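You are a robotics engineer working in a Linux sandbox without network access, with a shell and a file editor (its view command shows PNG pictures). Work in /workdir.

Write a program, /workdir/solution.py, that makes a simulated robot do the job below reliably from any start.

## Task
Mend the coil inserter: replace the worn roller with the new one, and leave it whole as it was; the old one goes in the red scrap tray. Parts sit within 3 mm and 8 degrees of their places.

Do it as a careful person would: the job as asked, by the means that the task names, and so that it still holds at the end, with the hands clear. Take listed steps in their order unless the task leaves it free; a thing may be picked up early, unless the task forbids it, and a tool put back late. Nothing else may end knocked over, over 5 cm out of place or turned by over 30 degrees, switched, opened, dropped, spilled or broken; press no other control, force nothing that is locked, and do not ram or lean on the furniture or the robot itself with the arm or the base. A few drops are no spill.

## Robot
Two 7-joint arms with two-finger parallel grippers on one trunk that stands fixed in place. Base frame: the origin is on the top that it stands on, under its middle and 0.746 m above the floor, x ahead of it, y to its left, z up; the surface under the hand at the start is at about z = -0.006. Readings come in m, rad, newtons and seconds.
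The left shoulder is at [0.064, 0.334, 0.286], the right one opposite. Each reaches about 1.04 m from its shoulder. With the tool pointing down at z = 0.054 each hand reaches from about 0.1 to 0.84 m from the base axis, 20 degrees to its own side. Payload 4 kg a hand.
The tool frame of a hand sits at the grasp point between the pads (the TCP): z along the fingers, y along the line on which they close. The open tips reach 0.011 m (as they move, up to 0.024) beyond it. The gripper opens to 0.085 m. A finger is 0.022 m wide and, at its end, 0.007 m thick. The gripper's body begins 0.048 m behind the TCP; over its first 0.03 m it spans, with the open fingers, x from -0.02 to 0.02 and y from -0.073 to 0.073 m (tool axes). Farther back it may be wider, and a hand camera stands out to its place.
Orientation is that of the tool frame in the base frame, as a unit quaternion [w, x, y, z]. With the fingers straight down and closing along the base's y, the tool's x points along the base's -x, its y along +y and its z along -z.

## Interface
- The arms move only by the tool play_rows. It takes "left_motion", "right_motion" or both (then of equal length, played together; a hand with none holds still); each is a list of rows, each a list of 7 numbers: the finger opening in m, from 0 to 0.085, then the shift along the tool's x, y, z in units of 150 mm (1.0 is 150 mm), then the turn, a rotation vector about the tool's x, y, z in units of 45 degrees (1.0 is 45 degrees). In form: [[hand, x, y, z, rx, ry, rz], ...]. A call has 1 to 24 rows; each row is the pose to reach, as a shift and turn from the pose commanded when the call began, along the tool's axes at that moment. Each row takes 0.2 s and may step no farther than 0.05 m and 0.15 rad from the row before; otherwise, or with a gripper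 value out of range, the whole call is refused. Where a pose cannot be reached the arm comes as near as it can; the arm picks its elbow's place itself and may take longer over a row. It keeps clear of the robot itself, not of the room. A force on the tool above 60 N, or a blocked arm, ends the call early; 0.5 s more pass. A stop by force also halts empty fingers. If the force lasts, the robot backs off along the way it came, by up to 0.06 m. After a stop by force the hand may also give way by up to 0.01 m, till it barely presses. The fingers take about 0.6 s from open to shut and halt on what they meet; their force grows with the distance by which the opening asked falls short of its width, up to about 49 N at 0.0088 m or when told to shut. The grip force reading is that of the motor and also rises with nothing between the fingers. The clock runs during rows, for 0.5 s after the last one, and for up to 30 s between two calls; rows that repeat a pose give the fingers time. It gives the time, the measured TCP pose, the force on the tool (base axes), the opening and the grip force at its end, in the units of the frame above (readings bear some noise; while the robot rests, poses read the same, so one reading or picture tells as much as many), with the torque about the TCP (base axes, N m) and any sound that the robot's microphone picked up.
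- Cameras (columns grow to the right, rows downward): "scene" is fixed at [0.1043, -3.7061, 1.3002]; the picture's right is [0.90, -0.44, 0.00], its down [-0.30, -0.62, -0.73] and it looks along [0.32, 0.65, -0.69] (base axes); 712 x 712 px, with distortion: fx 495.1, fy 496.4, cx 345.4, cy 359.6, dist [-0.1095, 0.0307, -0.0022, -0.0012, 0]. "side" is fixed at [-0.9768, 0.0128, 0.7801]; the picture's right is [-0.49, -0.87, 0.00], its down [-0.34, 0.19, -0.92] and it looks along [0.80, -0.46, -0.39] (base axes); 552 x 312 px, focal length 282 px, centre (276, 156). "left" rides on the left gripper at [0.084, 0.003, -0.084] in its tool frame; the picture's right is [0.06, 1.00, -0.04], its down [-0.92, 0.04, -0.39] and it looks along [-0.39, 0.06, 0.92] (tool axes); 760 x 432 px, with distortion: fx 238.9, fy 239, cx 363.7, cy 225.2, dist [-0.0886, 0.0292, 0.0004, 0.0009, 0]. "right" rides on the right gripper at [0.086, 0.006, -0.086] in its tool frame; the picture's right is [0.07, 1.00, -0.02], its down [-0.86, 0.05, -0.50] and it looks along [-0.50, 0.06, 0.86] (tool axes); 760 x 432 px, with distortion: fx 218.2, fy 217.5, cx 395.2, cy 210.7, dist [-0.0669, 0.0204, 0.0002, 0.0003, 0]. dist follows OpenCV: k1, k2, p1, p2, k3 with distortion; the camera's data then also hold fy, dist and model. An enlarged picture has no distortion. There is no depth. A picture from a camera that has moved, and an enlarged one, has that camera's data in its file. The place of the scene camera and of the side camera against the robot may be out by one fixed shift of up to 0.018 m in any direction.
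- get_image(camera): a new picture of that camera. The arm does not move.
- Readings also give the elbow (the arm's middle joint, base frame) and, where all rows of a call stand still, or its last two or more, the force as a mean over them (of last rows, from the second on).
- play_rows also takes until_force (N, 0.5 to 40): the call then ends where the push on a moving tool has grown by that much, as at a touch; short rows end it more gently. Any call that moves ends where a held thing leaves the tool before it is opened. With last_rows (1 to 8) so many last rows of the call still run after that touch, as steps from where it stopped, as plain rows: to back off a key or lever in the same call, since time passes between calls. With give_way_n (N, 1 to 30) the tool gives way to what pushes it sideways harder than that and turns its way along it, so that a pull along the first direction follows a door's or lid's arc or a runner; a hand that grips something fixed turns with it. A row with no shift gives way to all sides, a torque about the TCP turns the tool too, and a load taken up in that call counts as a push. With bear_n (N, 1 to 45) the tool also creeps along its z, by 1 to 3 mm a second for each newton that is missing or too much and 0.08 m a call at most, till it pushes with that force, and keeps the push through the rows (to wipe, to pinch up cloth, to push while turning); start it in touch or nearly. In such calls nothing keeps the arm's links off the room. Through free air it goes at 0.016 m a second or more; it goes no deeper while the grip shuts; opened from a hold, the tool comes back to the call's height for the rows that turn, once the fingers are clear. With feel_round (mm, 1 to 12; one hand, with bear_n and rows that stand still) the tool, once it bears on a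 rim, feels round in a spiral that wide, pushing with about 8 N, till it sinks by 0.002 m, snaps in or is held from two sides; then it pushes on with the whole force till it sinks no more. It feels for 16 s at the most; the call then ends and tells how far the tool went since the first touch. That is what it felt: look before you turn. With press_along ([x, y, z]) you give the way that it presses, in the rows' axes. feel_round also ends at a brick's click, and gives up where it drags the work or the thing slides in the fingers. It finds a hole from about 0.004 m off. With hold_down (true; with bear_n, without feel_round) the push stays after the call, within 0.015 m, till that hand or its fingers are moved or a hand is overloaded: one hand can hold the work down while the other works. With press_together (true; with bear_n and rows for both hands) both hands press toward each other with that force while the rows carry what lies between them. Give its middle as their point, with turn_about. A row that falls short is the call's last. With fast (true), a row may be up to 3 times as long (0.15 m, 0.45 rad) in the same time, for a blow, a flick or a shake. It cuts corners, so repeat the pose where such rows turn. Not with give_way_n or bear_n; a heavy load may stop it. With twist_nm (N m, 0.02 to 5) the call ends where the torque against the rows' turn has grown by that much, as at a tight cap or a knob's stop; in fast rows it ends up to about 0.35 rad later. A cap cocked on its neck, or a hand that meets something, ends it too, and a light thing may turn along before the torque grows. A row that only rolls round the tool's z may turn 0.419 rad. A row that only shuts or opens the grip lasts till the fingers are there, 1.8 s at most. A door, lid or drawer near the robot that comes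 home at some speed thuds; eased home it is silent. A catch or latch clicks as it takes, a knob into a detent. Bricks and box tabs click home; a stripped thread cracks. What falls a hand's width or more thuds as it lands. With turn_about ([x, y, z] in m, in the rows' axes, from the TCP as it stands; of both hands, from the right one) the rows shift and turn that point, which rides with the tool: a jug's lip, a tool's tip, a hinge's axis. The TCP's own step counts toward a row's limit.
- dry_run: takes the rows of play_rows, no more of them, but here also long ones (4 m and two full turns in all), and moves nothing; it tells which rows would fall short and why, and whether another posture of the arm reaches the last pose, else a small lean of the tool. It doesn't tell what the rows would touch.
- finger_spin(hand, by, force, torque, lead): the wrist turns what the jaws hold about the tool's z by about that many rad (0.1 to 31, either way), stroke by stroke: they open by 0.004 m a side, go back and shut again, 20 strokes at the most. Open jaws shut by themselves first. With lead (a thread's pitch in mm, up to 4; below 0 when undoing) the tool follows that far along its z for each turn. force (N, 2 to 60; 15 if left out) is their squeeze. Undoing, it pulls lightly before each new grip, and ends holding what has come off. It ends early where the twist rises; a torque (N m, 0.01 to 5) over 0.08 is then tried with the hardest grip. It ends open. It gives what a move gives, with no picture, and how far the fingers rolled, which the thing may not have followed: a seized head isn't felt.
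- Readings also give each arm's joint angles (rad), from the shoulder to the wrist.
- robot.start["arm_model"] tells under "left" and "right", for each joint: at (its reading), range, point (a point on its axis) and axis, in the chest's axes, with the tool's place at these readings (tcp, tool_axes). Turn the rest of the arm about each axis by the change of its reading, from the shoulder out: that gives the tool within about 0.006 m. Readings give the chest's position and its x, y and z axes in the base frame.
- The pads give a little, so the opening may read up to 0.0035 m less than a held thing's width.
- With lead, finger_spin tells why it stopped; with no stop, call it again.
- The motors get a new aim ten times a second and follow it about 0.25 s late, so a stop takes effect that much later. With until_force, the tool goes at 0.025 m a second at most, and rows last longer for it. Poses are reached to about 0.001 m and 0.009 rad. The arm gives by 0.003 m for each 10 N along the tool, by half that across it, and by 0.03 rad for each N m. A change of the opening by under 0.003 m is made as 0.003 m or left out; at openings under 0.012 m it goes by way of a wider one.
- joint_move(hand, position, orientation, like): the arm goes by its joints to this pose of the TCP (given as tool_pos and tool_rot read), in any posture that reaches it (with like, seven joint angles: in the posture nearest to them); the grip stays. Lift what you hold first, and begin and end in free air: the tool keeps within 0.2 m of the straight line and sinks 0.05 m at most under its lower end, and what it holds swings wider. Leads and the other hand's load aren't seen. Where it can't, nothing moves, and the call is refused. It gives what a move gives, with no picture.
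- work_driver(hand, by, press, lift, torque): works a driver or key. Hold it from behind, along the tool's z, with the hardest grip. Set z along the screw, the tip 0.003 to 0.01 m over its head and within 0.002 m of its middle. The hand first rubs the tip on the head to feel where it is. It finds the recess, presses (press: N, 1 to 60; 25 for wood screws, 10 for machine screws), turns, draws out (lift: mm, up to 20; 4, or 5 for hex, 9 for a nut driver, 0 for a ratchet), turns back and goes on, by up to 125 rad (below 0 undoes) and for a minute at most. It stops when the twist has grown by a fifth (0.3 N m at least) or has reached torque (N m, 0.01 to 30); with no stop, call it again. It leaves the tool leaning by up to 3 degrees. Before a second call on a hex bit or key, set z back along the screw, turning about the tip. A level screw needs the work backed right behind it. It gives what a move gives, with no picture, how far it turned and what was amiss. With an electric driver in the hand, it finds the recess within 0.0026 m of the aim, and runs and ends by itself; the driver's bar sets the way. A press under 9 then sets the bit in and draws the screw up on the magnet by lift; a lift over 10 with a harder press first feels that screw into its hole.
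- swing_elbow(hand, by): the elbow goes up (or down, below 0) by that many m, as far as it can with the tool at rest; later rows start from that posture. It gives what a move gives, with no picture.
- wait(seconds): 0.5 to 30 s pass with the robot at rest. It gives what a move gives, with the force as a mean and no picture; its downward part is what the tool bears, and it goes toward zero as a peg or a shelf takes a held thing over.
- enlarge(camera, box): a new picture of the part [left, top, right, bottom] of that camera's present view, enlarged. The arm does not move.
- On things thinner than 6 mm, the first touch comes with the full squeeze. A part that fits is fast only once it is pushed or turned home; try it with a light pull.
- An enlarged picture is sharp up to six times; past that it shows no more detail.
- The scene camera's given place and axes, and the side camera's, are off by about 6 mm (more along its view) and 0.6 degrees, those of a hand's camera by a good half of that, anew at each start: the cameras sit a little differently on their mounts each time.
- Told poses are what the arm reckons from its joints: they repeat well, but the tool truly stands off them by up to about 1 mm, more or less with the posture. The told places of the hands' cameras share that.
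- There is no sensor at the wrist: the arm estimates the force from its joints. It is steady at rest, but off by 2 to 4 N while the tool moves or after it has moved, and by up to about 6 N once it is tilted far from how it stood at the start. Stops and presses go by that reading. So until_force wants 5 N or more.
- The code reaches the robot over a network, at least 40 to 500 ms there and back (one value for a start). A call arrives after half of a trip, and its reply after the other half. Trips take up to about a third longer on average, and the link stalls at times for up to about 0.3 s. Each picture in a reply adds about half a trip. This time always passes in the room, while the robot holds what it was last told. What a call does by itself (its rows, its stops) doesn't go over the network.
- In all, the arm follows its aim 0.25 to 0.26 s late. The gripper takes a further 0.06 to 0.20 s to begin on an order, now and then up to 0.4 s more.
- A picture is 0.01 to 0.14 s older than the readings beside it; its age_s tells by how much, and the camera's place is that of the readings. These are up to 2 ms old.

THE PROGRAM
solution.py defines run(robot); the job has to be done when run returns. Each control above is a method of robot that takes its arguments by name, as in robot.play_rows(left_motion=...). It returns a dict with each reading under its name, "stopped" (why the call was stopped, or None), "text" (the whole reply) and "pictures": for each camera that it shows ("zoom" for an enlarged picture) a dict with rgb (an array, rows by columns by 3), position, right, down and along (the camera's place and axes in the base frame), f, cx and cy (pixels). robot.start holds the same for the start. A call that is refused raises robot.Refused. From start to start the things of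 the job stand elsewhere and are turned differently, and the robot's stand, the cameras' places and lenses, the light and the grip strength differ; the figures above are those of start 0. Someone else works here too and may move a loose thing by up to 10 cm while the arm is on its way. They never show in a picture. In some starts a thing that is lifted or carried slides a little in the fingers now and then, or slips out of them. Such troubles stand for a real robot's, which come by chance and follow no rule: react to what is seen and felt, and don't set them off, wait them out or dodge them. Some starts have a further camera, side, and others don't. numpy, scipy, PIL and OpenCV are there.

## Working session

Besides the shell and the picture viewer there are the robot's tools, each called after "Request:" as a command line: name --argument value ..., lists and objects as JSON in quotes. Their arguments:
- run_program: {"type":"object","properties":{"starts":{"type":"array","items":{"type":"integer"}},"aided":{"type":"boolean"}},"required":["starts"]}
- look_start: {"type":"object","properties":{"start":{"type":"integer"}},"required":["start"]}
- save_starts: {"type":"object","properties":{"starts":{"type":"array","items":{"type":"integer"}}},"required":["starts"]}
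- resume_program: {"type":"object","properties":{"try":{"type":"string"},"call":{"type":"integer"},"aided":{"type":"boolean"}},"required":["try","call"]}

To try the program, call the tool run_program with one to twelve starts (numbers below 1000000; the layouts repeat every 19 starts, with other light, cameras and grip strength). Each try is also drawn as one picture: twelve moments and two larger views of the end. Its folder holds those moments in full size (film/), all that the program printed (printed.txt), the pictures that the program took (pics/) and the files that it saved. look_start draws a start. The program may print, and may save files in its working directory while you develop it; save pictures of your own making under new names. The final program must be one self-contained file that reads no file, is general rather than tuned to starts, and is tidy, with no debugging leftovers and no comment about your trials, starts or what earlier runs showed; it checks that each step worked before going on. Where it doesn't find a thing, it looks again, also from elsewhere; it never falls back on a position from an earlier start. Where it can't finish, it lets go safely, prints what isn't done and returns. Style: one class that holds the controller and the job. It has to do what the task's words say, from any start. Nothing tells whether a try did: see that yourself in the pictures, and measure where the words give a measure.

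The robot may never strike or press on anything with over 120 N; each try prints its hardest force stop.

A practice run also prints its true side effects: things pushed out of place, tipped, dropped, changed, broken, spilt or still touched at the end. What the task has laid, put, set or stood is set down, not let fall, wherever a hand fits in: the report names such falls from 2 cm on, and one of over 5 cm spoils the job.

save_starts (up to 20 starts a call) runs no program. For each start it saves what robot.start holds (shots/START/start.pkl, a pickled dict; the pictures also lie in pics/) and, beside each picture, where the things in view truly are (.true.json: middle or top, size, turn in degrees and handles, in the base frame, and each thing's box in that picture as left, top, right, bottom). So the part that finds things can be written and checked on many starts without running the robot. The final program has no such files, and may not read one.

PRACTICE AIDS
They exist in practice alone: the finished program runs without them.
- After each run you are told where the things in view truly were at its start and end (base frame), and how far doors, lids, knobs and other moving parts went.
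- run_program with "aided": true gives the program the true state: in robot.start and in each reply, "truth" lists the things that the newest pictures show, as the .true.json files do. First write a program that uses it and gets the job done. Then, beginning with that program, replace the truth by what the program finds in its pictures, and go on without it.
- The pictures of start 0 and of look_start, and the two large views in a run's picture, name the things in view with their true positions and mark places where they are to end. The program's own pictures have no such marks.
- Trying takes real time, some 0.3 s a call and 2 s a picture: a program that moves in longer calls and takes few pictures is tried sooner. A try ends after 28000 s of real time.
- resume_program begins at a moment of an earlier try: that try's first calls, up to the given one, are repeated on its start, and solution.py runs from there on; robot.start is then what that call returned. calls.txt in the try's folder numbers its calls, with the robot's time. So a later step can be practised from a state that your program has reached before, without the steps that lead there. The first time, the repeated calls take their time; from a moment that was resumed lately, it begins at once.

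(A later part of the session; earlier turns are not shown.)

```bash
cd /workdir; cat dev/head.py
```

```text
"""Replace the worn roller of the coil inserter.

The two bearing clips are pulled and stood on the bench, the worn roller is laid in the red
tray, the new one is lowered into the bearings and the clips are pressed home again. Things
are located by fitting their outlines to the edges in the hand cameras' pictures.

Lengths are in metres and angles in radians; poses are 4 x 4 matrices in the base frame.
"""
import functools
import itertools
from types import SimpleNamespace

import cv2
import numpy as np
from numpy.lib.stride_tricks import sliding_window_view
from numpy.linalg import inv, norm
from scipy.ndimage import maximum_filter1d, uniform_filter1d
from scipy.spatial.transform import Rotation

OPEN = 0.085                    # widest finger opening
FINGER_PLAY = 0.009             # by how much the fingers open wider than what they take
WRIST_REACH = (0.252, 0.73)     # usable distances from shoulder to wrist
SURVEY_HEIGHT = 0.37            # tool height that clears the leaflets
SEARCH_HEIGHT = 0.23            # tool height for a closer look at the bench
CLEAR_HEIGHT = 0.165            # tool height that clears the inserter
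CLUTTER_HEIGHT = 0.032          # the small things on the bench are no taller
TOUCH = 6                       # N, felt as contact
LIFT = 20                       # N, the hardest pull on a loose part
HARDEST_PUSH = 50               # N, on a clip
GIVE = 0.0004                   # m per N, by which the pushing hand gives way sideways
GOOD_FIT = 0.6                  # share of an outline that has to lie on edges
FOUND_FIT = 0.72                # share that tells a thing from others that look like it
SURE_FIT = 0.88                 # share that makes a further search needless
PLAN_STEP = 0.002               # pixel size of pictures redrawn as seen from above
CHART_STEP = 0.001              # cell size and width of the map of heights
CHART_SIZE = 1600
STENCIL_STEP = 0.0014           # pixel size and width of the clip's stencils
STENCIL_SIZE = 38
TRIES = 10


# ---------------------------------------------------------------------------- poses

def frame(shift=(0, 0, 0), turn=(0, 0, 0)):
    pose = np.eye(4)
    pose[:3, :3] = Rotation.from_rotvec(turn).as_matrix()
    pose[:3, 3] = shift
    return pose


def apply(pose, points):
    return np.asarray(points) @ pose[:3, :3].T + pose[:3, 3]


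def raised(pose, height):
    return frame((0, 0, height)) @ pose


def heading(pose):
    return np.arctan2(pose[1, 0], pose[0, 0])


def distance(a, b):
    return norm(a[:3, 3] - b[:3, 3])


def angle(a, b):
    return np.arccos(np.clip((np.sum(a[:3, :3] * b[:3, :3]) - 1) / 2, -1, 1))


def facing(direction, along=(1, 0, 0)):
    """Axes with z in the given direction and x as near as can be to along."""
    z = direction / norm(direction)
    y = np.cross(z, along) / norm(np.cross(z, along))
    return np.c_[np.cross(y, z), y, z]


def square_frame(centre, along, upward):
    """The pose with x in the given direction and z as near as can be to upward."""
    pose = frame(centre)
    pose[:3, :3] = facing(np.cross(along, np.cross(upward, along)), along)
    return pose


def sighted_at(eye, point, height):
    """The place at that height on the line of sight from the eye through the point."""
    return eye + (point - eye) * (height - eye[2]) / (point[2] - eye[2])


def in_line(eye, pose, other):
    """Whether two poses appear at the same place from the eye."""
    return norm(sighted_at(eye, pose[:3, 3], other[2, 3]) - other[:3, 3]) < 0.012


FINGERS_DOWN = frame(turn=(0, np.pi, 0))
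HALF_TURN = frame(turn=(0, 0, np.pi))


def hand_pose(position, yaw, roll=0.0, pitch=0.0):
    """A tool pose with the fingers down, leaning by roll and by pitch about the closing line."""
    turn = Rotation.from_euler("ZXY", (yaw, roll, pitch)).as_rotvec()
    return frame(position, turn) @ FINGERS_DOWN


def hand_angles(pose):
    return Rotation.from_matrix((pose @ FINGERS_DOWN)[:3, :3]).as_euler("ZXY")


# ---------------------------------------------------------------------------- shapes
# A shape is a list of convex solids, each with the way it stands out from its background.
# The inserter and its parts share one scale, which is measured. Its frame sits in the middle
# of the roller, with x along the roller and y toward the motor housing.

def block(size, centre=(0, 0, 0), radius=0.0):
    """Points that span a box, with its edges rounded to the radius."""
    signs = np.array(list(itertools.product((-1, 1), repeat=3)))
    if not radius:
        return signs * np.array(size) / 2 + centre
    octant = np.array([k for k in itertools.product(range(4), repeat=3) if sum(k) == 3])
    corner = np.array(size) / 2 - radius + radius * octant / norm(octant, axis=1)[:, None]
    return (signs[:, None] * corner).reshape(-1, 3) + centre


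def rod(start, end, radius, chamfer):
    """Points that span a chamfered cylinder along x."""
    rings = ((start, radius - chamfer), (start + chamfer, radius),
             (end - chamfer, radius), (end, radius - chamfer))
    return np.array([(x, r * np.cos(a), r * np.sin(a))
                     for x, r in rings for a in np.arange(32) * np.pi / 16])


def basin(size, radius, draft):
    """Points that span a box with round corners, narrower at the bottom by the draft."""
    x, y, z = np.array(size) / 2 - (radius, radius, 0)
    return np.array([(i * (x + r * np.cos(a)), j * (y + r * np.sin(a)), height)
                     for r, height in ((radius, z), (radius - draft, -z))
                     for a in np.arange(5) * np.pi / 8 for i in (-1, 1) for j in (-1, 1)])


AXLE_HEIGHT = 0.066
DECK_HEIGHT = 0.038
ROLLER_RADIUS = 0.018
WALL_LINE = 0.3                 # the wall stands at least this far behind the roller
LEAFLET_LINE = 0.2              # what appears farther back than this is printed on a leaflet
CLIP_RANGE = 0.3                # how far from its last place a clip is sought
BODY = [block((0.22, 0.11, DECK_HEIGHT), (0, 0.02, -0.047)),
        block((0.21, 0.029, 0.056), (0, 0.0595, 0))]
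BEARINGS = [block((0.023, 0.036, 0.046), (x, 0, -0.005)) for x in (-0.0885, 0.0885)]
# The room to leave behind the inserter, for the leaning leaflets and for the wall.
BACKDROP = [block((3, 1, 0), (0, y + 0.5, top - AXLE_HEIGHT)) for y, top in
            ((0.13, 0.05), (0.145, 0.1), (0.16, 0.15), (0.18, 0.21), (0.2, 0.29), (WALL_LINE, 1))]
CLIP_SEATS = ((-0.085, 0, 0.026), (0.085, 0, 0.026))
CAP = block((0.0158, 0.0355, 0.0158), radius=0.002)
TONGUE = np.r_[block((0.0138, 0.0097, 0.012), (0, 0, -0.011)),
               block((0.0138, 0.0067, 0), (0, 0, -0.0198))]
CLIP = [(CAP, "dark"), (TONGUE, "dark")]
SHADED_CLIP = [(CAP, "any"), (TONGUE, "any")]
SHAFTS = [(rod(x, x + 0.0218, 0.0049, 0.0003), "any") for x in (-0.0948, 0.073)]
DRUM = rod(-0.075, 0.075, ROLLER_RADIUS, 0.0018)
WORN_ROLLER = [(DRUM, "any")] + SHAFTS
NEW_ROLLER = [(DRUM, "warm")] + SHAFTS
VENTS = [(block((0.003, 0.019, 0), (0.0014 + 0.01 * k, 0.0595, 0.0287)), "dark")
         for k in range(-6, 7)]
PRONGS = [block((0.016, 0.0108, 0), (0, y, -0.008)) for y in (-0.0126, 0.0126)]
TRAY_SIZE = np.array((0.238, 0.091, 0.028))
TRAY_FLOOR = 0.004
TRAY = [(basin(TRAY_SIZE, 0.009, 0.005), "warm")]
TRAY_WALLS = [block(size, side * (TRAY_SIZE - size) / 2) for side in (-1, 1)
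              for size in (TRAY_SIZE * (0.02, 1, 1), TRAY_SIZE * (1, 0.05, 1))]
# How a clip lies on a level top: on its tongue, side, corner, end or back; and how it may be
# propped up elsewhere.
CLIP_RESTS = np.radians(((0, 0, 0), (0, 90, 0), (41, 0, 0), (90, 0, 0), (0, 180, 0)))
CLIP_SLANTS = np.radians([(tilt * np.cos(way), tilt * np.sin(way), 0)
                          for tilt, count in ((25, 3), (55, 5), (90, 6), (125, 5), (155, 3))
                          for way in (np.arange(count) + 0.5) * np.pi / count])


def fingertip(opening):
    """How far the tips reach beyond the grasp point; they swing on links 57 mm long."""
    return np.sqrt(0.057 ** 2 - (opening / 2 - 0.005) ** 2) - 0.0322


def pad_shape(opening):
    """The rubber pads and the light edges of their backing plates, in the tool frame."""
    tip, shape = fingertip(opening), []
    edge = [(0.006 + 0.005 * np.cos(a), tip - 0.005 + 0.005 * np.sin(a))
            for a in np.linspace(0, np.pi / 2, 7)] + [(0.011, tip - 0.0375)]
    for side in (-1, 1):
        face, joint, back = side * (opening / 2 + np.array((0.0003, 0.0018, 0.0068)))
        rubber = [(s * x, y, z) for x, z in edge for s in (-1, 1) for y in (face, joint)]
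        plate = [(x, y, z) for x, z in edge if x > 0.009 for y in (joint, back)]
        shape += [(np.array(rubber), "dark"), (np.array(plate), "any")]
    return shape


def gripper_solids(opening):
    """Palm, fingers and finger links, in the tool frame."""
    tip, half = fingertip(opening), opening / 2
    solids = [block((0.08, 0.08, 0.02), (0, 0, -0.08))]
    for side in (-1, 1):
        solids.append(np.concatenate(
            [block((0.024, thick, 0), (0, side * (half + thick / 2), tip - back))
             for back, thick in ((0, 0.008), (0.012, 0.009), (0.022, 0.013), (0.04, 0.016))]))
        solids.append(np.r_[block((0.04, 0.026, 0.012), (0, side * (half + 0.014), tip - 0.042)),
                            block((0.04, 0.066, 0.01), (0, side * 0.04, -0.075))])
    return solids


@functools.cache
def hand_points(opening):
    """Points on the gripper, its camera and the wrist, which have to stay off the things below."""
    gripper = np.concatenate(gripper_solids(opening))
    body = np.concatenate([block((0.04, 0.06, 0.03), (0.082, 0, -0.095))]
                          + [block((0.12, 0.08, 0), (-0.01, 0, -z / 100)) for z in range(12, 34, 3)])
    return np.unique(np.r_[gripper, gripper * (0, 1, 1), body, body * (1, 0, 1)], axis=0)


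def chart_cells(points):
    return np.round(points[:, :2] / CHART_STEP + CHART_SIZE / 2).astype(np.int32)


# ---------------------------------------------------------------------------- outline fitting

def camera_view(picture):
    """A picture with its gradients, its camera and, as covers, the solids that hide part of it."""
    image = cv2.GaussianBlur(np.asarray(picture["rgb"], np.float32), (0, 0), 0.9)
    return SimpleNamespace(
        image=image, dx=cv2.Sobel(image, -1, 1, 0) / 8, dy=cv2.Sobel(image, -1, 0, 1) / 8,
        eye=np.array(picture["position"]),
        axes=np.c_[picture["right"], picture["down"], picture["along"]],
        focal=np.array((picture["f"], picture.get("fy", picture["f"]))),
        centre=np.array((picture["cx"], picture["cy"])) - 0.5,
        dist=picture.get("dist", np.zeros(5)), extent=np.array(image.shape[1::-1]), covers=[])


def pinhole(view, points):
    local = (points - view.eye) @ view.axes
    return local[:, :2] / np.maximum(local[:, 2:], 1e-3)


def project(view, points):
    x, y = np.clip(pinhole(view, points), -4, 4).T
    k1, k2, p1, p2, k3 = view.dist
    r = x * x + y * y
    gain = 1 + r * (k1 + r * (k2 + r * k3))
    return np.c_[x * gain + 2 * p1 * x * y + p2 * (r + 2 * x * x),
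                 y * gain + 2 * p2 * x * y + p1 * (r + 2 * y * y)] * view.focal + view.centre


def in_picture(view, pixels, border=3):
    return ((pixels > border) & (pixels < view.extent - 1 - border)).all(axis=-1)


def sample(image, pixels):
    return cv2.remap(image, pixels.astype(np.float32), None, cv2.INTER_LINEAR)


def silhouette(view, solid):
    """The outline of a convex solid: corner indices, corners, side lengths and side normals."""
    flat = (pinhole(view, solid) * view.focal).astype(np.float32)
    order = cv2.convexHull(flat, returnPoints=False).ravel()
    sides = np.roll(flat[order], -1, axis=0) - flat[order]
    lengths = norm(sides, axis=1) + 1e-9
    return order, flat[order], lengths, sides[:, ::-1] * (1, -1) / lengths[:, None]


def outside(view, points, hull):
    """By how many pixels the points appear outside a silhouette."""
    _, corners, _, normals = hull
    return ((pinhole(view, points) * view.focal) @ normals.T - (corners * normals).sum(1)).max(1)


def outline(view, solids, count=260):
    """Evenly spread marks on the visible outline of the solids, its share and its length.

    A mark is its solid's number, two vertex numbers and its place between these vertices.
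    """
    hulls = [silhouette(view, solid) for solid in solids]
    spacing = max(1.5, sum(hull[2].sum() for hull in hulls) / count)
    marks, base = [], 0
    for number, (order, _, lengths, _) in enumerate(hulls):
        run = np.r_[0, np.cumsum(lengths)]
        along = np.arange((0.1 + 0.618 * number) % 1 * spacing, run[-1], spacing)
        side = np.searchsorted(run, along) - 1
        marks.append(np.c_[np.full(len(side), number), base + order[side],
                           base + np.roll(order, -1)[side], (along - run[side]) / lengths[side]])
        base += len(solids[number])
    marks = np.concatenate(marks)
    points = mark_points(marks, np.concatenate(solids))
    for number, hull in enumerate(hulls):
        keep = (marks[:, 0] == number) | (outside(view, points, hull) > -1)
        marks, points = marks[keep], points[keep]
    seen = in_picture(view, project(view, points))
    for cover in view.covers:
        seen &= outside(view, points, silhouette(view, cover)) > 2
    length = np.sum((points[seen] - view.eye) @ view.axes[:, 2]) * spacing / view.focal[0]
    return marks[seen], seen.sum() / max(len(seen), 1), length


def mark_points(marks, vertices, nudge=0.0):
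    first, second = vertices[marks[:, 1].astype(int)], vertices[marks[:, 2].astype(int)]
    return first + (marks[:, 3:] + nudge) * (second - first)


def edge_profiles(view, pixels, normals, tones, reach):
    """Edge strength along each normal, counting only edges that suit the mark's tone."""
    line = pixels[:, None] + np.arange(-reach, reach + 1)[:, None] * normals[:, None]
    dx, dy = sample(view.dx, line), sample(view.dy, line)
    nx, ny = normals.T[:, :, None, None]
    across, along = dx * nx + dy * ny, dy * nx - dx * ny
    vivid = 2 * np.eye(3) - 1 / 3
    strength = (norm(across @ vivid, axis=2) - norm(along @ vivid, axis=2)) / np.sqrt(3)
    for tone, mix in (("dark", np.ones(3) / 3), ("warm", np.array((-0.7, 0.45, 0.25)))):
        rows = tones == tone
        strength[rows] = across[rows] @ mix - np.abs(along[rows] @ mix)
    return np.maximum(strength, 0)


def edge_peaks(profiles):
    """The weight of each edge in the profiles and its exact offset from their middle."""
    before, after = np.roll(profiles, 1, axis=1), np.roll(profiles, -1, axis=1)
    peak = (profiles >= maximum_filter1d(profiles, 5, axis=1)) & (profiles > 1)
    fraction = (after - before) / (2 * np.maximum(2 * profiles - before - after, 1e-6))
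    offsets = np.arange(profiles.shape[1]) - profiles.shape[1] // 2 + np.clip(fraction, -0.5, 0.5)
    return peak * profiles / (profiles + 2.5), offsets


def best_step(weights, slopes):
    """The step within the unit box that puts most marks on edges, sought from coarse to fine."""
    random = np.random.default_rng(0)
    count, size = slopes.shape
    steps, cell = random.uniform(-1, 1, (8000, size)), 2 / 8000 ** (1 / size)
    reach, pixels = weights.shape[1] // 2, np.sqrt(np.mean(np.sum(slopes ** 2, axis=1)))
    while True:
        width = 2 * int(0.25 * cell * pixels) + 3
        spread = uniform_filter1d(maximum_filter1d(weights, width, axis=1), width, axis=1)
        at = np.clip(steps @ slopes.T + reach + 0.5, 0, 2 * reach).astype(int)
        score = spread[np.arange(count), at].mean(axis=1) - 0.02 * np.mean(steps ** 2, axis=1)
        steps = steps[np.argsort(-score)[:80]]
        if cell * pixels < 1.5:
            return steps[0]
        near = np.repeat(steps, 30, axis=0)
        steps = np.r_[steps, np.clip(near + random.normal(0, cell / 2.5, near.shape), -1, 1)]
        cell /= 1.7


def polish(step, weights, offsets, slopes, slack):
    """Refine a step by robust least squares; also give the share of marks that are on edges."""
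    rows = np.arange(len(slopes))
    for width in (2 * slack, 1.5 * slack, slack, slack):
        misses = offsets - (slopes @ step)[:, None]
        trust = weights * np.exp(-(misses / width[:, None]) ** 2)
        nearest = trust.argmax(axis=1)
        trust, miss = trust[rows, nearest], misses[rows, nearest]
        normal = slopes.T @ (slopes * trust[:, None]) + 4 * np.eye(len(step))
        step = step + np.linalg.solve(normal, slopes.T @ (trust * miss) - 4 * step)
    return step, np.mean((np.abs(miss) < slack) * np.minimum(weights[rows, nearest] / 0.45, 1))


def fit(views, shape, pose, size, shift, turn, grow=(), axes=None):
    """Fit a shape to the views' edges.

    It may shift and turn by as much as given, along its own axes or the given ones, and its
    size may change by each row of grow. The result holds its pose and size, the share and the
    length of its outline that are visible and, as support, the share of that which lies on edges.
    """
    to_own = np.eye(3) if axes is None else axes.T @ pose[:3, :3]
    freedom = np.zeros((6 + len(grow), 9))
    freedom[:3, :3], freedom[3:6, 3:6] = np.diag(shift) @ to_own, np.diag(turn) @ to_own
    freedom[6:, 6:] = np.reshape(grow, (-1, 3))
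    freedom = freedom[freedom.any(axis=1)]
    points = np.concatenate([solid for solid, _ in shape])
    cuts = np.cumsum([len(solid) for solid, _ in shape])[:-1]
    tones = np.array([tone for _, tone in shape])

    def placed(change):
        return apply(pose @ frame(change[:3], change[3:6]), points * size * (1 + change[6:]))

    change = np.zeros(9)
    for moves in (freedom, freedom / 4):
        vertices = placed(change)
        outlines, shares, lengths = zip(*(outline(one, np.split(vertices, cuts)) for one in views))
        if min(len(marks) for marks in outlines) < 20:
            return SimpleNamespace(pose=pose, size=size, support=0.0, visible=0.0, length=0.0)
        slopes, slack, probes = [], [], []
        for view, marks in zip(views, outlines):
            spots = mark_points(marks, vertices)
            pixels = project(view, spots)
            sides = project(view, mark_points(marks, vertices, 0.01)) - pixels
            normals = sides[:, ::-1] * (1, -1) / (norm(sides, axis=1)[:, None] + 1e-12)
            moved = [project(view, mark_points(marks, placed(change + m / 10))) for m in moves]
            slopes.append(10 * ((moved - pixels) * normals).sum(axis=2).T)
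            slack.append(np.maximum(1.3, 0.0004 * view.focal[0] / norm(spots - view.eye, axis=1)))
            probes.append((view, pixels, normals, tones[marks[:, 0].astype(int)]))
        slopes = np.concatenate(slopes)
        reach = int(min(np.abs(slopes).sum(axis=1).max(), 200)) + 5
        weights, offsets = edge_peaks(np.concatenate([edge_profiles(*p, reach) for p in probes]))
        step, support = polish(best_step(weights, slopes), weights, offsets, slopes,
                               np.concatenate(slack))
        change = change + step @ moves
    return SimpleNamespace(pose=pose @ frame(change[:3], change[3:6]),
                           size=size * (1 + change[6:]), support=support,
                           visible=min(shares), length=sum(lengths))


def evidence(found):
    """How much of the picture a fit explains."""
    return max(found.support - 0.35, 0.001) * found.length


# ---------------------------------------------------------------------------- searching

def plan_view(view, centre, radius):
    """The picture redrawn on the level plane through centre: image, validity and points."""
    ticks = np.arange(-radius, radius + PLAN_STEP / 2, PLAN_STEP)
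    grid = np.stack(np.meshgrid(ticks, ticks, 0), axis=-1)[:, :, 0] + centre
    pixels = project(view, grid.reshape(-1, 3)).reshape(len(ticks), -1, 2)
    valid = in_picture(view, pixels)
    for cover in view.covers:
        valid[valid] = outside(view, grid[valid], silhouette(view, cover)) > 2
    return sample(view.image, pixels) + 4, valid, grid


def patch(image, length, width, x=0.0, y=0.0):
    """At each pixel of a plan view, the mean over a rectangle that lies at x, y from it."""
    size = [2 * int(side / PLAN_STEP / 2) + 1 for side in (length, width)]
    return np.roll(cv2.blur(image, size), (-round(y / PLAN_STEP), -round(x / PLAN_STEP)), (0, 1))


def darkness(image):
    return -np.log(image.max(axis=-1) / 150)


def dullness(image):
    return darkness(image) + image.min(axis=-1) / image.max(axis=-1)


def orangeness(image):
    red, green, blue = np.moveaxis(image, -1, 0)
    return np.minimum(red - green, 2 * (green - blue)) / (red / 2 + 100)


def redness(image):
    red, green, blue = np.moveaxis(image, -1, 0)
    return (red - green - np.abs(green - blue)) / red


def bar_score(length, width, slack):
    """A detector for a bar along x with an edge on all four sides, each within slack."""
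    band = 2 * round(slack / PLAN_STEP) + 1

    def score(image):
        dy, dx = np.gradient(image)
        unit, edges = np.hypot(dx, dy) + 0.02, []
        for side in (-1, 1):
            flank = patch((-side * dy - np.abs(dx) / 2) / unit, 0.7 * length, 0, y=side * width / 2)
            end = patch((-side * dx - np.abs(dy) / 2) / unit, 0, 0.6 * width, x=side * length / 2)
            edges += [cv2.dilate(flank, np.ones((band, 1))), cv2.dilate(end, np.ones((1, band)))]
        return np.mean(edges, axis=0) + np.minimum(edges[0], edges[2])
    return score


def vent_score(image):
    """A detector for the row of vent slots along x."""
    phase = 2 * np.pi * np.arange(image.shape[1]) * PLAN_STEP / 0.01
    detail = image - patch(image, 0.01, 0)
    ripple = np.hypot(*(patch(detail * wave(phase), 0.04, 0.014) for wave in (np.cos, np.sin)))
    row = np.min([patch(ripple, 0, 0, x) for x in (-0.044, 0, 0.044)], axis=0)
    return row - np.mean([patch(ripple, 0.08, 0, y=y) for y in (-0.02, 0.02)], axis=0)


def groove_score(image):
    """A detector for a row of grooves along x, 10 mm apart."""
    phase = 2 * np.pi * np.arange(image.shape[1]) * PLAN_STEP / 0.01
    detail = image - patch(image, 0.01, 0)
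    detail /= patch(np.abs(detail), 0.01, 0) + 0.005
    ripple = np.hypot(*(patch(detail * wave(phase), 0.04, 0.014) for wave in (np.cos, np.sin)))
    row = np.min([patch(ripple, 0, 0, x) for x in (-0.04, 0, 0.04)], axis=0)
    middle, *sides = (patch(ripple, 0.08, 0, y=y) for y in (0, -0.03, 0.03))
    return row + middle - np.mean(sides, axis=0)


def scan(view, centre, radius, tint, score, count):
    """The strongest responses of a detector around centre, each with its level pose."""
    image, valid, grid = plan_view(view, centre, radius)
    if not valid.any():
        return []
    tinted = tint(image)
    tinted = np.where(valid, tinted, np.median(tinted[valid])).astype(np.float32)
    degrees, scores = np.arange(0, 180, 4), []
    for degree in degrees:
        turn = cv2.getRotationMatrix2D(((len(grid) - 1) / 2,) * 2, float(degree), 1)
        turned = cv2.warpAffine(tinted, turn, valid.shape, borderMode=cv2.BORDER_REPLICATE)
        scores.append(cv2.warpAffine(score(turned).astype(np.float32), turn, valid.shape,
                                     flags=cv2.INTER_LINEAR | cv2.WARP_INVERSE_MAP))
    yaws = np.radians(degrees)[np.argmax(scores, axis=0)]
    best = np.max(scores, axis=0) * valid * (norm(grid - centre, axis=2) < radius - 0.04)
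    found = []
    while len(found) < count and best.max() > 0:
        at = np.unravel_index(best.argmax(), best.shape)
        found.append((best[at], frame(grid[at], (0, 0, yaws[at]))))
        best[norm(grid - grid[at], axis=2) < 0.035] = 0
    return found


def edge_features(slope):
    """Complex slopes as channels: their direction with and without its sign."""
    unsigned = slope ** 2 / (np.abs(slope) + 1e-9)
    return np.array((slope.real, slope.imag, unsigned.real, unsigned.imag), np.float32)


def slope_of(image):
    down, right = np.gradient(image)
    return right + 1j * down


def clip_stencil(turn):
    """The edges that a clip, so turned, shows when it is seen along z."""
    mask = np.zeros((4 * STENCIL_SIZE,) * 2, np.float32)
    for solid, _ in CLIP:
        flat = 4 * (solid @ turn[:2].T / STENCIL_STEP + STENCIL_SIZE / 2)
        cv2.fillConvexPoly(mask, cv2.convexHull(flat.astype(np.int32)), 1)
    slope = slope_of(cv2.resize(mask, (STENCIL_SIZE,) * 2, interpolation=cv2.INTER_AREA))
    return edge_features(slope).ravel() / np.sqrt(np.abs(slope).sum())


def edge_windows(view, centre, across, margin):
    """The view's edges in windows of a stencil's size, shifted round centre by up to margin."""
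    width = STENCIL_SIZE + 2 * margin
    ticks = (np.arange(3 * width) + 0.5) / 3 - width / 2
    grid = centre + np.stack(np.meshgrid(ticks, ticks), axis=-1).reshape(-1, 2) @ across
    image = darkness(sample(view.image, project(view, grid).reshape(len(ticks), -1, 2)) + 4)
    soft = slope_of(cv2.resize(image, (width, width), interpolation=cv2.INTER_AREA))
    fine = slope_of(image)
    crest = np.maximum(np.abs(fine) - cv2.blur(np.abs(fine), (7, 7)), 0)
    sharp = edge_features(np.exp(1j * np.angle(fine)) * crest / (crest + 0.005))[2:]
    sharp = sharp.reshape(2, width, 3, width, 3).mean(axis=(2, 4))
    edges = np.r_[edge_features(soft / (np.abs(soft) + 0.02))[:2],
                  sharp / (norm(sharp, axis=0) + 0.1)]
    windows = sliding_window_view(edges, (STENCIL_SIZE,) * 2, (1, 2))
    return np.moveaxis(windows, 0, 2).reshape((2 * margin + 1) ** 2, -1)


def clip_guesses(view, centres, scale, tilts):
    """The poses of a clip that best explain the view at centres on one line of sight."""
    axes, margin, guesses = facing(centres[0] - view.eye), 8, []
    across = axes[:, :2].T * STENCIL_STEP * scale
    yaws = Rotation.from_rotvec(np.radians([(0, 0, yaw) for yaw in range(0, 360, 10)]))
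    turns = np.concatenate([(yaws * Rotation.from_rotvec(tilt)).as_matrix() for tilt in tilts])
    stencils = np.array([clip_stencil(axes.T @ turn) for turn in turns])
    for centre in centres:
        merits = stencils @ edge_windows(view, centre, across, margin).T
        for number in np.argsort(-merits.max(axis=1))[:6]:
            row, column = divmod(merits[number].argmax(), 2 * margin + 1)
            pose = frame(centre + np.array((column - margin, row - margin)) @ across)
            pose[:3, :3] = turns[number]
            guesses.append((merits[number].max(), pose))
    return sorted(guesses, key=lambda guess: -guess[0])[:12]


def roller_guesses(view, centres, along):
    """Poses of a roller that appears at the centres in that direction, level or tilted."""
    return [square_frame(centre, along, view.eye - centre) @ frame(turn=(0, tilt, 0))
            for centre in centres for tilt in (0, -0.3, 0.3, -0.6, 0.6)]


def grooved(view, pose, size):
    """How plainly a drum at that pose shows the worn roller's grooves, from 0 to 1."""
    pose = square_frame(pose[:3, 3], pose[:3, 0], view.eye - pose[:3, 3])
    around, along = np.meshgrid(np.linspace(-0.6, 0.6, 15), np.arange(-65, 65) / 1000)
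    points = np.dstack((along, ROLLER_RADIUS * np.sin(around), ROLLER_RADIUS * np.cos(around)))
    pixels = project(view, apply(pose, points.reshape(-1, 3) * size))
    profile = darkness(sample(view.image, pixels.reshape(*along.shape, 2)) + 4).mean(axis=1)
    ripples = np.fft.rfft((profile - uniform_filter1d(profile, 10))[10:-10].reshape(-1, 10))[:, 1]
    return abs(np.mean(ripples / (np.abs(ripples) + 0.005)))


# ---------------------------------------------------------------------------- the job
```

```bash
cd /workdir; sed -n 1,520p dev/job.py
```

```text
class RollerChange:
    """Drives one arm at a time through the repair.

    A step that goes wrong raises RuntimeError and is tried again from a fresh look;
    LookupError means that the job can't go on. A part is astray while its place is unknown.
    """

    def __init__(self, robot):
        self.robot = robot
        self.state = robot.start
        self.arms = [self.make_arm(name) for name in ("left", "right")]
        self.sounds = []
        self.bumps = []
        self.bench = 0.0
        self.machine = None
        self.scale = 1.0
        self.load = None
        self.in_hand = None
        self.clips = [self.make_part("bearing clip", CLIP, seat, True, dullness,
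                                     bar_score(0.038, 0.023, 0.006)) for seat in CLIP_SEATS]
        self.worn = self.make_part("worn roller", WORN_ROLLER, (0, 0, 0), True, darkness,
                                   groove_score)
        self.new = self.make_part("new roller", NEW_ROLLER, (0, 0, 0), False, orangeness,
                                  bar_score(0.155, 0.038, 0.006))
        self.tray = self.make_part("scrap tray", TRAY, None, False, redness,
                                   bar_score(0.245, 0.095, 0.012))
        self.parts = (*self.clips, self.worn, self.new)
        self.heights = np.zeros((CHART_SIZE, CHART_SIZE), np.float32)
        self.chart()

    def make_arm(self, name):
        model, tool = self.state["arm_model"][name], self.tool(name)
        joints = np.array(model["point"] + [model["tcp"]])[[1, 3, 5, 7]]
        shoulder = joints[0] + self.state["chest position"]
        lens = camera_view(self.state["pictures"][name])
        lens.eye, lens.axes = apply(inv(tool), lens.eye), tool[:3, :3].T @ lens.axes
        return SimpleNamespace(name=name, shoulder=shoulder, side=np.sign(shoulder[1]),
                               links=norm(np.diff(joints, axis=0), axis=1), aim=tool,
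                               opening=OPEN, lens=lens, camera_error=np.zeros(3), dead_ends=[])

    @staticmethod
    def make_part(name, shape, seat, seated, tint, detector):
        return SimpleNamespace(name=name, shape=shape, roller=shape[0][0] is DRUM, seat=seat,
                               seated=seated, astray=not seated, tint=tint, detector=detector,
                               pose=None, size=np.ones(3), misses=[], doubted=False)

    # ------------------------------------------------------------------------ where things are

    def reading(self, name):
        return self.state[f"{self.arm.name}_{name}"]

    def tool(self, name=None):
        name = name or self.arm.name
        turn = Rotation.from_quat(np.roll(self.state[name + "_tool_rot"], -1))
        return frame(self.state[name + "_tool_pos"], turn.as_rotvec())

    def seat(self, part):
        return self.machine @ frame(self.scale * np.array(part.seat))

    def work_area(self):
        """The middle of the bench in front of the inserter."""
        return apply(self.machine, (0, -0.11, -AXLE_HEIGHT * self.scale))

    @staticmethod
    def solids(part, pose):
        return [apply(pose, solid * part.size) for solid, _ in part.shape]

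    @staticmethod
    def ways_round(part, pose):
        """The pose and those in which the part fills the same space."""
        rolls = (0,) if part.shape is CLIP else np.radians((0, -12, 12, -24, 24))
        return [pose @ flip @ frame(turn=(roll, 0, 0))
                for flip in (frame(), HALF_TURN) for roll in rolls]

    def above_bench(self, part, pose):
        return np.concatenate(self.solids(part, pose))[:, 2].min() - self.bench

    def on_bench(self, part, pose):
        return raised(pose, -self.above_bench(part, pose))

    def in_tray(self, part):
        points = np.concatenate(self.solids(part, inv(self.tray.pose) @ part.pose))
        within = np.abs(points[:, :2]) < (TRAY_SIZE * self.tray.size)[:2] / 2
        return within.all() and part.pose[2, 3] - self.bench < TRAY_FLOOR + 0.024

    def in_machine(self, part, pose):
        """Whether the part would reach into the inserter's body at that pose."""
        core = np.linspace(0, 0.6 * part.shape[0][0][::5] * part.size, 3).reshape(-1, 3)
        core = apply(inv(self.machine) @ pose, core) / self.scale
        return any(((core > box.min(0)) & (core < box.max(0))).all(1).any() for box in BODY)

    def chart(self, handled=None):
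        """Map how high the known things stand, all but the part that is being handled."""
        solids = [block((0.11, 0.11, 0), (*foot[:2], 0.3))
                  for foot in [np.zeros(2)] + [arm.shoulder for arm in self.arms]] + self.bumps
        if self.machine is not None:
            solids += [apply(self.machine, solid) for solid in BACKDROP]
            solids += [apply(self.machine, solid * self.scale) for solid in BODY + BEARINGS]
            solids += [solid for part in self.parts if part is not handled and not part.astray
                       for solid in self.solids(part, part.pose)]
        if not self.tray.astray:
            solids += [apply(self.tray.pose, wall * self.tray.size) for wall in TRAY_WALLS]
        self.heights[:] = self.bench
        for solid in sorted(solids, key=lambda points: points[:, 2].max()):
            cv2.fillConvexPoly(self.heights, cv2.convexHull(chart_cells(solid)), solid[:, 2].max())

    def ground(self, points):
        """The charted height under each point."""
        columns, rows = np.clip(chart_cells(points), 0, CHART_SIZE - 1).T
        return self.heights[rows, columns]

    def intrusion(self, pose, opening):
        """How deep the hand would reach into the charted things."""
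        points = apply(pose, hand_points(round(opening, 3)))
        return max(0, (self.ground(points) - points[:, 2]).max())

    # ------------------------------------------------------------------------ reach

    @staticmethod
    def posture(arm, pose):
        """With the elbow up: the wrist's distance, the elbow's place and the joints' angles."""
        upper, fore, hand = arm.links
        wrist = pose[:3, 3] - hand * pose[:3, 2] - arm.shoulder
        reach, azimuth = norm(wrist), np.arctan2(wrist[1], wrist[0])
        bend = np.arccos(np.clip((reach ** 2 - upper ** 2 - fore ** 2) / (2 * upper * fore), -1, 1))
        lean = np.arccos(wrist[2] / reach) - np.arctan2(np.sin(bend), upper / fore + np.cos(bend))
        upper_arm, forearm = Rotation.from_euler(
            "ZY", ((azimuth, lean), (azimuth, lean + bend))).as_matrix()
        x, y, z = forearm[:, 2] @ pose[:3, :3]
        inward, sideways, _ = pose[:3, 2] @ forearm
        flex, twist = np.arccos(np.clip(z, -1, 1)), np.arctan2(-y, x)
        swivel = np.arctan2(sideways, inward)
        joints = [-arm.side * azimuth, lean, 0, bend, arm.side * swivel, flex, arm.side * twist]
        return SimpleNamespace(reach=reach, elbow=arm.shoulder + upper * upper_arm[:, 2],
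                               swivel=swivel, flex=flex, twist=twist, joints=np.array(joints))

    def strain(self, arm, pose, opening=0.045):
        """How awkward a tool pose is for an arm; infinite if it is out of the question."""
        cost = np.arccos(np.clip(-pose[2, 2], -1, 1))
        if cost > np.radians(66):
            return np.inf
        level_twist = self.posture(arm, hand_pose(pose[:3, 3], hand_angles(pose)[0])).twist
        for stop in (pose, raised(pose, max(0, self.bench + CLEAR_HEIGHT - pose[2, 3]))):
            posture = self.posture(arm, stop)
            room = min(posture.reach - WRIST_REACH[0], WRIST_REACH[1] - posture.reach)
            twists = np.abs((posture.twist, level_twist, posture.twist - level_twist))
            if not (room > 0.01 and 0.45 < posture.flex < 1.95
                    and abs(posture.swivel) < 1.9 and twists.max() < 2.9):
                return np.inf
            cost += 8 * max(0, 0.04 - room) + 0.4 * max(0, twists[0] - 2)
        cost += 2 * sum(distance(pose, end) < 0.12 and angle(pose, end) < 0.4
                        for end in arm.dead_ends)
        other = self.arms[arm is self.arms[0]]
        hand = apply(pose, [(0, 0, -0.1), (0, 0, -0.2), (0, 0, -arm.links[2])])
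        intrusion = self.intrusion(pose, opening)
        room = norm((hand - other.shoulder)[:, :2], axis=1).min()
        if intrusion > 0.004 or room < 0.14:
            return np.inf
        behind_trunk = hand[-1, 0] < 0.05 and arm.side * hand[-1, 1] < 0.1
        cost += 100 * intrusion + 10 * max(0, 0.2 - room) + 2 * behind_trunk
        turn = abs(posture.twist - self.posture(arm, arm.aim).twist)
        return cost + (0.02 * turn if arm is self.arm else 0.1)

    def easiest(self, poses, arms, limit=np.inf, opening=0.045):
        """The arm and the pose, of those given, with the least strain."""
        options = [(arm, pose) for arm in arms for pose in poses]
        costs = [self.strain(*option, opening) for option in options]
        return options[np.argmin(costs)] if min(costs, default=np.inf) < limit else None

    def effort(self, arm, part, in_hand, goal):
        """How awkward it is to bring a part to a goal. For a clip, any but upright is a detour."""
        tilt = np.arccos(np.clip(goal[2, 2], -1, 1)) if part.shape is CLIP else 0
        return (self.strain(arm, goal @ inv(in_hand)) + 3 * (tilt > 0.1) + 2.5 * tilt
                + distance(part.pose, goal) + 0.05 * angle(part.pose, goal))

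    # ------------------------------------------------------------------------ moving

    def above(self, pose, height):
        """The pose that much higher. Empty fingers come and go square to their closing line."""
        up = np.array((0, 0, 1)) if self.load else facing(pose[:3, 1], (0, 0, 1))[:, 0]
        return frame(up * height / up[2]) @ pose

    def drive(self, poses, until_force=None):
        """Play the poses, one a row. Tells whether a touch from below ended the move."""
        arm = self.arm
        options = {"until_force": until_force} if until_force else {}
        for first in range(0, len(poses), 24):
            steps = [inv(arm.aim) @ pose for pose in poses[first:first + 24]]
            rows = [np.r_[arm.opening, step[:3, 3] / 0.15,
                          Rotation.from_matrix(step[:3, :3]).as_rotvec() / (np.pi / 4)].tolist()
                    for step in steps]
            self.state = self.robot.play_rows(**{arm.name + "_motion": rows}, **options)
            self.sounds.append(str(self.state.get("heard", "")))
            arm.aim, stopped = arm.aim @ steps[-1], self.state["stopped"] or ""
            touched = "as was asked" in stopped
            if stopped:
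                arm.aim = self.above(arm.aim, self.tool()[2, 3] - arm.aim[2, 3])
                if not touched or distance(arm.aim, self.tool()) > 0.003:
                    arm.aim = self.tool()
            if self.load and (self.reading("gripper_width") < 0.005 or "left the tool" in stopped):
                self.lose_load()
            if touched:
                return True
            if stopped:
                raise RuntimeError(stopped)
        return False

    def lose_load(self):
        part, self.load = self.load, None
        part.pose, part.seated, part.astray = self.tool() @ self.in_hand, False, True
        raise RuntimeError(f"the {part.name} has slipped out of the fingers")

    def fingers(self, opening):
        self.arm.opening = min(float(opening), OPEN)
        self.drive([self.arm.aim])

    def rise(self, height, step=0.03, until_force=None):
        heights = np.linspace(0, height, int(np.ceil(abs(height) / step)) + 1)[1:]
        return self.drive([self.above(self.arm.aim, one) for one in heights], until_force)

    def within_reach(self, pose):
        """The pose, moved level toward or away from the shoulder as far as the arm needs it."""
        arm, pose = self.arm, pose.copy()
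        wrist = pose[:3, 3] - arm.links[2] * pose[:3, 2] - arm.shoulder
        limits = np.sqrt(np.maximum(np.square(WRIST_REACH) - wrist[2] ** 2, 0))
        pose[:2, 3] += wrist[:2] * (np.clip(norm(wrist[:2]), *limits) / norm(wrist[:2]) - 1)
        return pose

    def round_base(self, track):
        """A level track, bent to keep away from the arm's own base between its ends."""
        spokes = track - self.arm.shoulder[:2]
        radii = norm(spokes, axis=1)
        room = np.min([radii[end] + norm(track - track[end], axis=1) for end in (0, -1)], axis=0)
        return track + spokes * np.maximum(np.minimum(room, 0.21) / radii - 1, 0)[:, None]

    def passing_height(self, pose):
        """How high the tool has to pass there. A load is carried no higher than it needs."""
        if not self.load:
            return self.bench + CLEAR_HEIGHT
        load = np.concatenate(self.solids(self.load, frame()))[::3]
        load = load * np.c_[np.resize((1, 0.8, 1, 0.6, 1, 0.4, 0.2), len(load)), np.ones((len(load), 2))]
        points = apply(pose, np.r_[hand_points(0.04), apply(self.in_hand, load)])
        around = list(itertools.product((-0.014, 0, 0.014), (-0.014, 0, 0.014), (0,)))
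        points = (points[:, None] + around).reshape(-1, 3)
        tops = np.maximum(self.ground(points), self.bench + CLUTTER_HEIGHT)
        return min(pose[2, 3] + (tops + 0.012 - points[:, 2]).max(), self.bench + CLEAR_HEIGHT)

    def route(self, goal):
        """Poses up, across and down to the goal; the hand turns upright, as its wrist allows."""
        arm, ways = self.arm, []
        twists = (arm.side * self.reading("joint angles")[6], self.posture(arm, goal).twist)
        for pose, twist in zip((arm.aim, goal), twists):
            x, y, _ = pose[:3, 3] - arm.shoulder
            angles, expected = hand_angles(pose), np.arctan2(y, x) + np.pi - twist
            angles[0] += 2 * np.pi * np.round((expected - angles[0]) / (2 * np.pi))
            ways.append(np.r_[pose[:3, 3], angles])
        if norm((ways[1] - ways[0]) * (1, 1, 0, 0.1, 0.1, 0.1)) > 0.04:
            stops = [ways[0], *(way * (1, 1, 1, 1, 0, 0) for way in ways), ways[1]]
            across = np.concatenate([
                np.linspace(start, end, int(norm((end - start) * (100, 100, 0, 10, 10, 10))) + 1)
                for start, end in zip(stops, stops[1:])])
            across[:, :2] = self.round_base(across[:, :2])
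            heights = np.maximum(across[:, 2], [self.passing_height(hand_pose(way[:3], *way[3:]))
                                                for way in across])
            steps = np.arange(len(across))
            across[:, 2] = (heights - 0.01 * np.abs(steps - steps[:, None])).max(axis=1)
            ways[1:1] = across
        poses = [self.within_reach(hand_pose(way[:3], *way[3:]))
                 for start, end in zip(ways, ways[1:])
                 for way in np.linspace(start, end, int(norm((end - start)[:3]) / 0.003) + 6)]
        rows = [arm.aim]
        for last, pose in zip(poses, poses[1:]):
            if distance(pose, rows[-1]) > (0.022 if self.load else 0.035) \
                    or angle(pose, rows[-1]) > 0.14:
                rows.append(last)
        return rows + poses[-1:]

    def travel(self, goal):
        """Go to a pose through free air with the elbow up; if the arm can't, it comes back."""
        arm, rows = self.arm, self.route(goal)
        for first in range(1, len(rows), 24):
            self.drive(rows[first:first + 24])
            if not self.arrive():
                arm.dead_ends.append(goal)
                self.retrace(rows[:first + 24])
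                self.untangle()
                raise RuntimeError("the arm fell short of its goal")
            if norm(self.reading("elbow") - self.posture(arm, arm.aim).elbow) > 0.1:
                self.state = self.robot.swing_elbow(hand=arm.name, by=0.2)

    def arrive(self):
        """Let the tool settle at its aim and take up a small error; tells whether it is there."""
        goal = self.arm.aim
        if distance(goal, self.tool()) > 0.0025:
            self.drive([goal] * 2)
        if 0.0025 < distance(goal, self.tool()) < 0.012 and angle(goal, self.tool()) < 0.1:
            self.arm.aim = self.tool()
            self.drive([goal] * 2)
        return distance(goal, self.tool()) < 0.006 and angle(goal, self.tool()) < 0.04

    def retrace(self, rows):
        """Go back along the rows from where the arm has stuck."""
        here = self.arm.aim = self.tool()
        passed = np.argmin([distance(here, row) + angle(here, row) / 4 for row in rows])
        step = inv(here) @ rows[passed]
        shift, turn = step[:3, 3], Rotation.from_matrix(step[:3, :3]).as_rotvec()
        self.drive([here @ frame(shift * k / 4, turn * k / 4) for k in (1, 2, 3)] + rows[passed::-1])

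    def lower(self, goal, beyond):
        """Feel down toward the goal and a little beyond; tells how far above it the tool ends."""
        for force in (TOUCH, TOUCH + 3):
            top = self.arm.aim[2, 3] - goal[2, 3]
            heights = np.r_[np.arange(top, 0.006, -0.005)[1:],
                            np.arange(min(top, 0.006), -beyond, -0.0015), -beyond, -beyond]
            touched = self.drive([self.above(goal, height) for height in heights], force)
            gap = self.tool()[2, 3] - goal[2, 3]
            if not touched or gap < 0.002:
                break
        return gap

    def stand_by(self):
        """Fold the arm up by its shoulder, as far to its own side as the wall leaves room."""
        arm, spot = self.arm, None
        for azimuth in arm.side * np.radians(range(-20, 71, 10)):
            trial = arm.shoulder + 0.225 * np.array((np.cos(azimuth), np.sin(azimuth), 0))
            if spot is not None and (self.machine is None
                                     or apply(inv(self.machine), trial)[1] > WALL_LINE - 0.1):
                break
            spot, yaw = trial, azimuth + arm.side * np.pi / 2
        self.travel(hand_pose((*spot[:2], self.bench + SURVEY_HEIGHT), yaw))

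    def untangle(self):
        """If the joints have wound themselves up, set them right, well above the bench."""
        arm = self.arm
        if np.abs(self.posture(arm, arm.aim).joints - self.reading("joint angles")).max() > 1.6:
            self.rise(max(0.001, self.bench + SEARCH_HEIGHT - arm.aim[2, 3]))
            self.state = self.robot.joint_move(
                hand=arm.name, position=list(self.reading("tool_pos")),
                orientation=list(self.reading("tool_rot")),
                like=self.posture(arm, self.tool()).joints.tolist())
            arm.aim = self.tool()

    def switch_to(self, arm):
        if arm is not self.arm:
            self.stand_by()
            self.arm = arm

    # ------------------------------------------------------------------------ looking

    def zoom_box(self, solids, margin):
        """The part of the hand's picture that shows the solids, if it is worth enlarging."""
        lens = self.arm.lens
        points = apply(inv(self.tool()), np.concatenate(solids)) - self.arm.camera_error
        pixels = project(lens, points)
        border = margin * lens.focal / np.median((points - lens.eye) @ lens.axes[:, 2])
        low = np.maximum(pixels.min(axis=0) - border, 0)
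        high = np.minimum(pixels.max(axis=0) + border, lens.extent)
        if (high - low > 20).all() and (high - low < 0.75 * lens.extent).all():
            return [int(side) for side in (*low, *high)]
        return None

    def look(self, solids=None, margin=0.015):
        """A view from the working hand, enlarged to the given solids where that shows more."""
        name, tool = self.arm.name, self.tool()
        box = solids and self.zoom_box(solids, margin)
        if box:
            view = camera_view(self.robot.enlarge(camera=name, box=box)["pictures"]["zoom"])
        else:
            view = camera_view(self.robot.get_image(camera=name)["pictures"][name])
        view.eye += tool[:3, :3] @ self.arm.camera_error
        view.covers = [apply(tool, one) for one in gripper_solids(self.reading("gripper_width"))]
        if self.load:
            view.covers += self.solids(self.load, tool @ self.in_hand)
        return view

    def hover(self, point, height, last_eye=None):
        """Bring a hand camera to where it sees the point, from another side than last_eye did.

        Tells whether there is such a place.
        """
        def anew(pose):
            rays = np.array((apply(pose, self.arm.lens.eye), last_eye)) - point
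            return rays[0] @ rays[1] < 0.96 * norm(rays, axis=1).prod()

        blinkered = self.load and self.load.shape is not CLIP
        for height, aside in itertools.product((height, SURVEY_HEIGHT), (0, 0.5)[bool(blinkered):]):
            poses = [hand_pose((*point[:2], self.bench + height), yaw)
                     @ frame((0, side * (height + 0.08), 0))
                     for yaw in np.arange(12) * np.pi / 6 for side in {-aside, aside}]
            choice = self.easiest([pose for pose in poses if last_eye is None or anew(pose)],
                                  [self.arm] if self.load else self.arms, 0.8)
            if choice:
                self.switch_to(choice[0])
                if not self.load:
                    self.arm.opening = OPEN
                self.travel(choice[1])
                return True
        return False

    def calibrate_camera(self):
        """Measure how far the camera sits off its told place, from the open fingers' pads."""
        shape = pad_shape(self.reading("gripper_width"))
        results = []
        for shift in ((0, 0, 0), (0.025, 0.025, 0.02), (0, -0.05, 0), (-0.025, 0.025, -0.02)):
            if any(shift):
                self.travel(frame(shift) @ self.arm.aim)
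            tool = self.tool()
            view = self.look([apply(tool, solid) for solid, _ in shape], 0.01)
            view.covers = []
            found = fit([view], shape, tool, np.ones(3), (0.011,) * 3, (0, 0, 0))
            results.append((found.support, (inv(found.pose) @ tool)[:3, 3]))
            if found.support > 0.75:
                break
        support, error = max(results, key=lambda result: result[0])
        if support > 0.45:
            self.arm.camera_error = error

    # ------------------------------------------------------------------------ the inserter

    def machine_shape(self):
        shape = list(VENTS)
        for clip in self.clips:
            if clip.seated:
                shape.append((CAP + clip.seat, "dark"))
            else:
                shape += [(prong + clip.seat, "any") for prong in PRONGS]
        return shape

    def place_machine(self, pose):
        self.machine = pose
        for part in self.parts:
            part.size = np.full(3, self.scale)
            if part.seated:
                part.pose = self.seat(part)

    def spot_machine(self):
        """Seek the vents below the hand, and confirm the inserter from a second place."""
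        shape, views = self.machine_shape(), [self.look()]
        vents = np.concatenate([solid for solid, _ in VENTS]).mean(axis=0)
        centre = (*self.tool()[:2, 3], self.bench + AXLE_HEIGHT + vents[2])
        fits = [fit(views, shape, pose @ flip @ frame(-vents), np.ones(3),
                    (0.018, 0.01, 0), (0, 0, 0.09), [(0.11,) * 3])
                for _, pose in scan(views[0], centre, 0.4, darkness, vent_score, 3)
                for flip in (frame(), HALF_TURN)]
        found = max(fits, key=evidence, default=None)
        if found is None or found.support < 0.45:
            return None
        self.travel(frame((-0.03, -0.09, 0)) @ self.arm.aim)
        views.append(self.look([apply(found.pose, solid) for solid, _ in shape], 0.03))
        ray = found.pose[:3, 3] - views[0].eye
        fits = [fit(views, shape, frame(ray * extra) @ found.pose, found.size * (1 + extra),
                    (0.004, 0.004, 0.01), (0, 0, 0.02), [(0.03,) * 3])
                for extra in (-0.035, 0, 0.035)]
        found = max(fits, key=lambda one: one.support)
        return found if found.support > GOOD_FIT else None

    def find_machine(self):
        """Locate the inserter from high up, then measure its pose and scale from two near views."""
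        for x, y in ((0.32, -0.06), (0.32, -0.2), (0.4, -0.02), (0.34, -0.36), (0.24, -0.04)):
            self.travel(hand_pose((x, y, SURVEY_HEIGHT), -np.pi / 2))
            found = self.spot_machine()
            if found is None:
                continue
            shape, views = self.machine_shape(), []
            solids = [apply(found.pose, solid * found.size) for solid, _ in shape]
            for along in (0.06, -0.06):
                place = apply(found.pose, (along, 0, 0.12))
                self.travel(hand_pose(place, heading(found.pose) - np.pi / 2))
                views.append(self.look(solids))
            found = fit(views, shape, found.pose, found.size,
                        (0.012, 0.008, 0.01), (0, 0, 0.03), [(0.03,) * 3])
            if found.support > GOOD_FIT:
                self.scale = found.size[0]
                self.bench = found.pose[2, 3] - AXLE_HEIGHT * self.scale
                self.place_machine(found.pose)
                self.chart()
                return
        raise LookupError("the coil inserter is nowhere to be seen")

    def sight_machine(self):
        """Measure the inserter again as this hand sees it from here, so that its errors cancel."""
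        shape = self.machine_shape()
        view = self.look([apply(self.machine, solid * self.scale) for solid, _ in shape])
        found = fit([view], shape, self.machine, np.full(3, self.scale),
                    (0.004, 0.004, 0.004), (0, 0, 0.02))
        if found.support > GOOD_FIT and found.visible > 0.25:
            self.place_machine(found.pose)

    # ------------------------------------------------------------------------ loose things

    def settled(self, part, pose, eye):
        """The pose seen from the eye, laid level and on the bench where it very nearly is."""
        reach = np.ptp(np.concatenate(self.solids(part, frame())), axis=0) / 2
        up = np.where(np.abs(pose[2, :3]) * reach < 0.002, 0, pose[2, :3])
        pose = pose @ frame(turn=np.cross(up / norm(up), pose[2, :3]))
        gap = self.above_bench(part, pose)
        if -0.012 < gap < 0.003:
            pose[:3, 3] = sighted_at(eye, pose[:3, 3], pose[2, 3] - gap)
        return pose

    def fit_part(self, part, view, pose, shift, turn, axes):
        """Fit what a part's seat leaves in sight. The worn roller is also known by its grooves."""
        shape = part.shape[:1] if part.seated else part.shape
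        if shape is CLIP and part is not self.load:
            shape = SHADED_CLIP
        found = fit([view], shape, pose, part.size, shift, turn, axes=axes)
        if part is self.worn:
            both = np.sqrt(found.support * grooved(view, found.pose, part.size))
            found.support = both if part.astray else max(both, found.support)
        return found

    def match(self, part, view, pose, play, depth):
        """Fit a loose part that lies within play of the pose, and within depth along the sight."""
        if part is self.tray:
            grow = 0.12 if part.pose is None else 0.04
            return fit([view], TRAY, pose, part.size, (2 * play, play, 0), (0, 0, 10 * play),
                       [(grow, 0, 0), (0, grow, 0)])
        tilt = 10 * depth
        found = self.fit_part(part, view, pose, (1.5 * play, play, depth),
```

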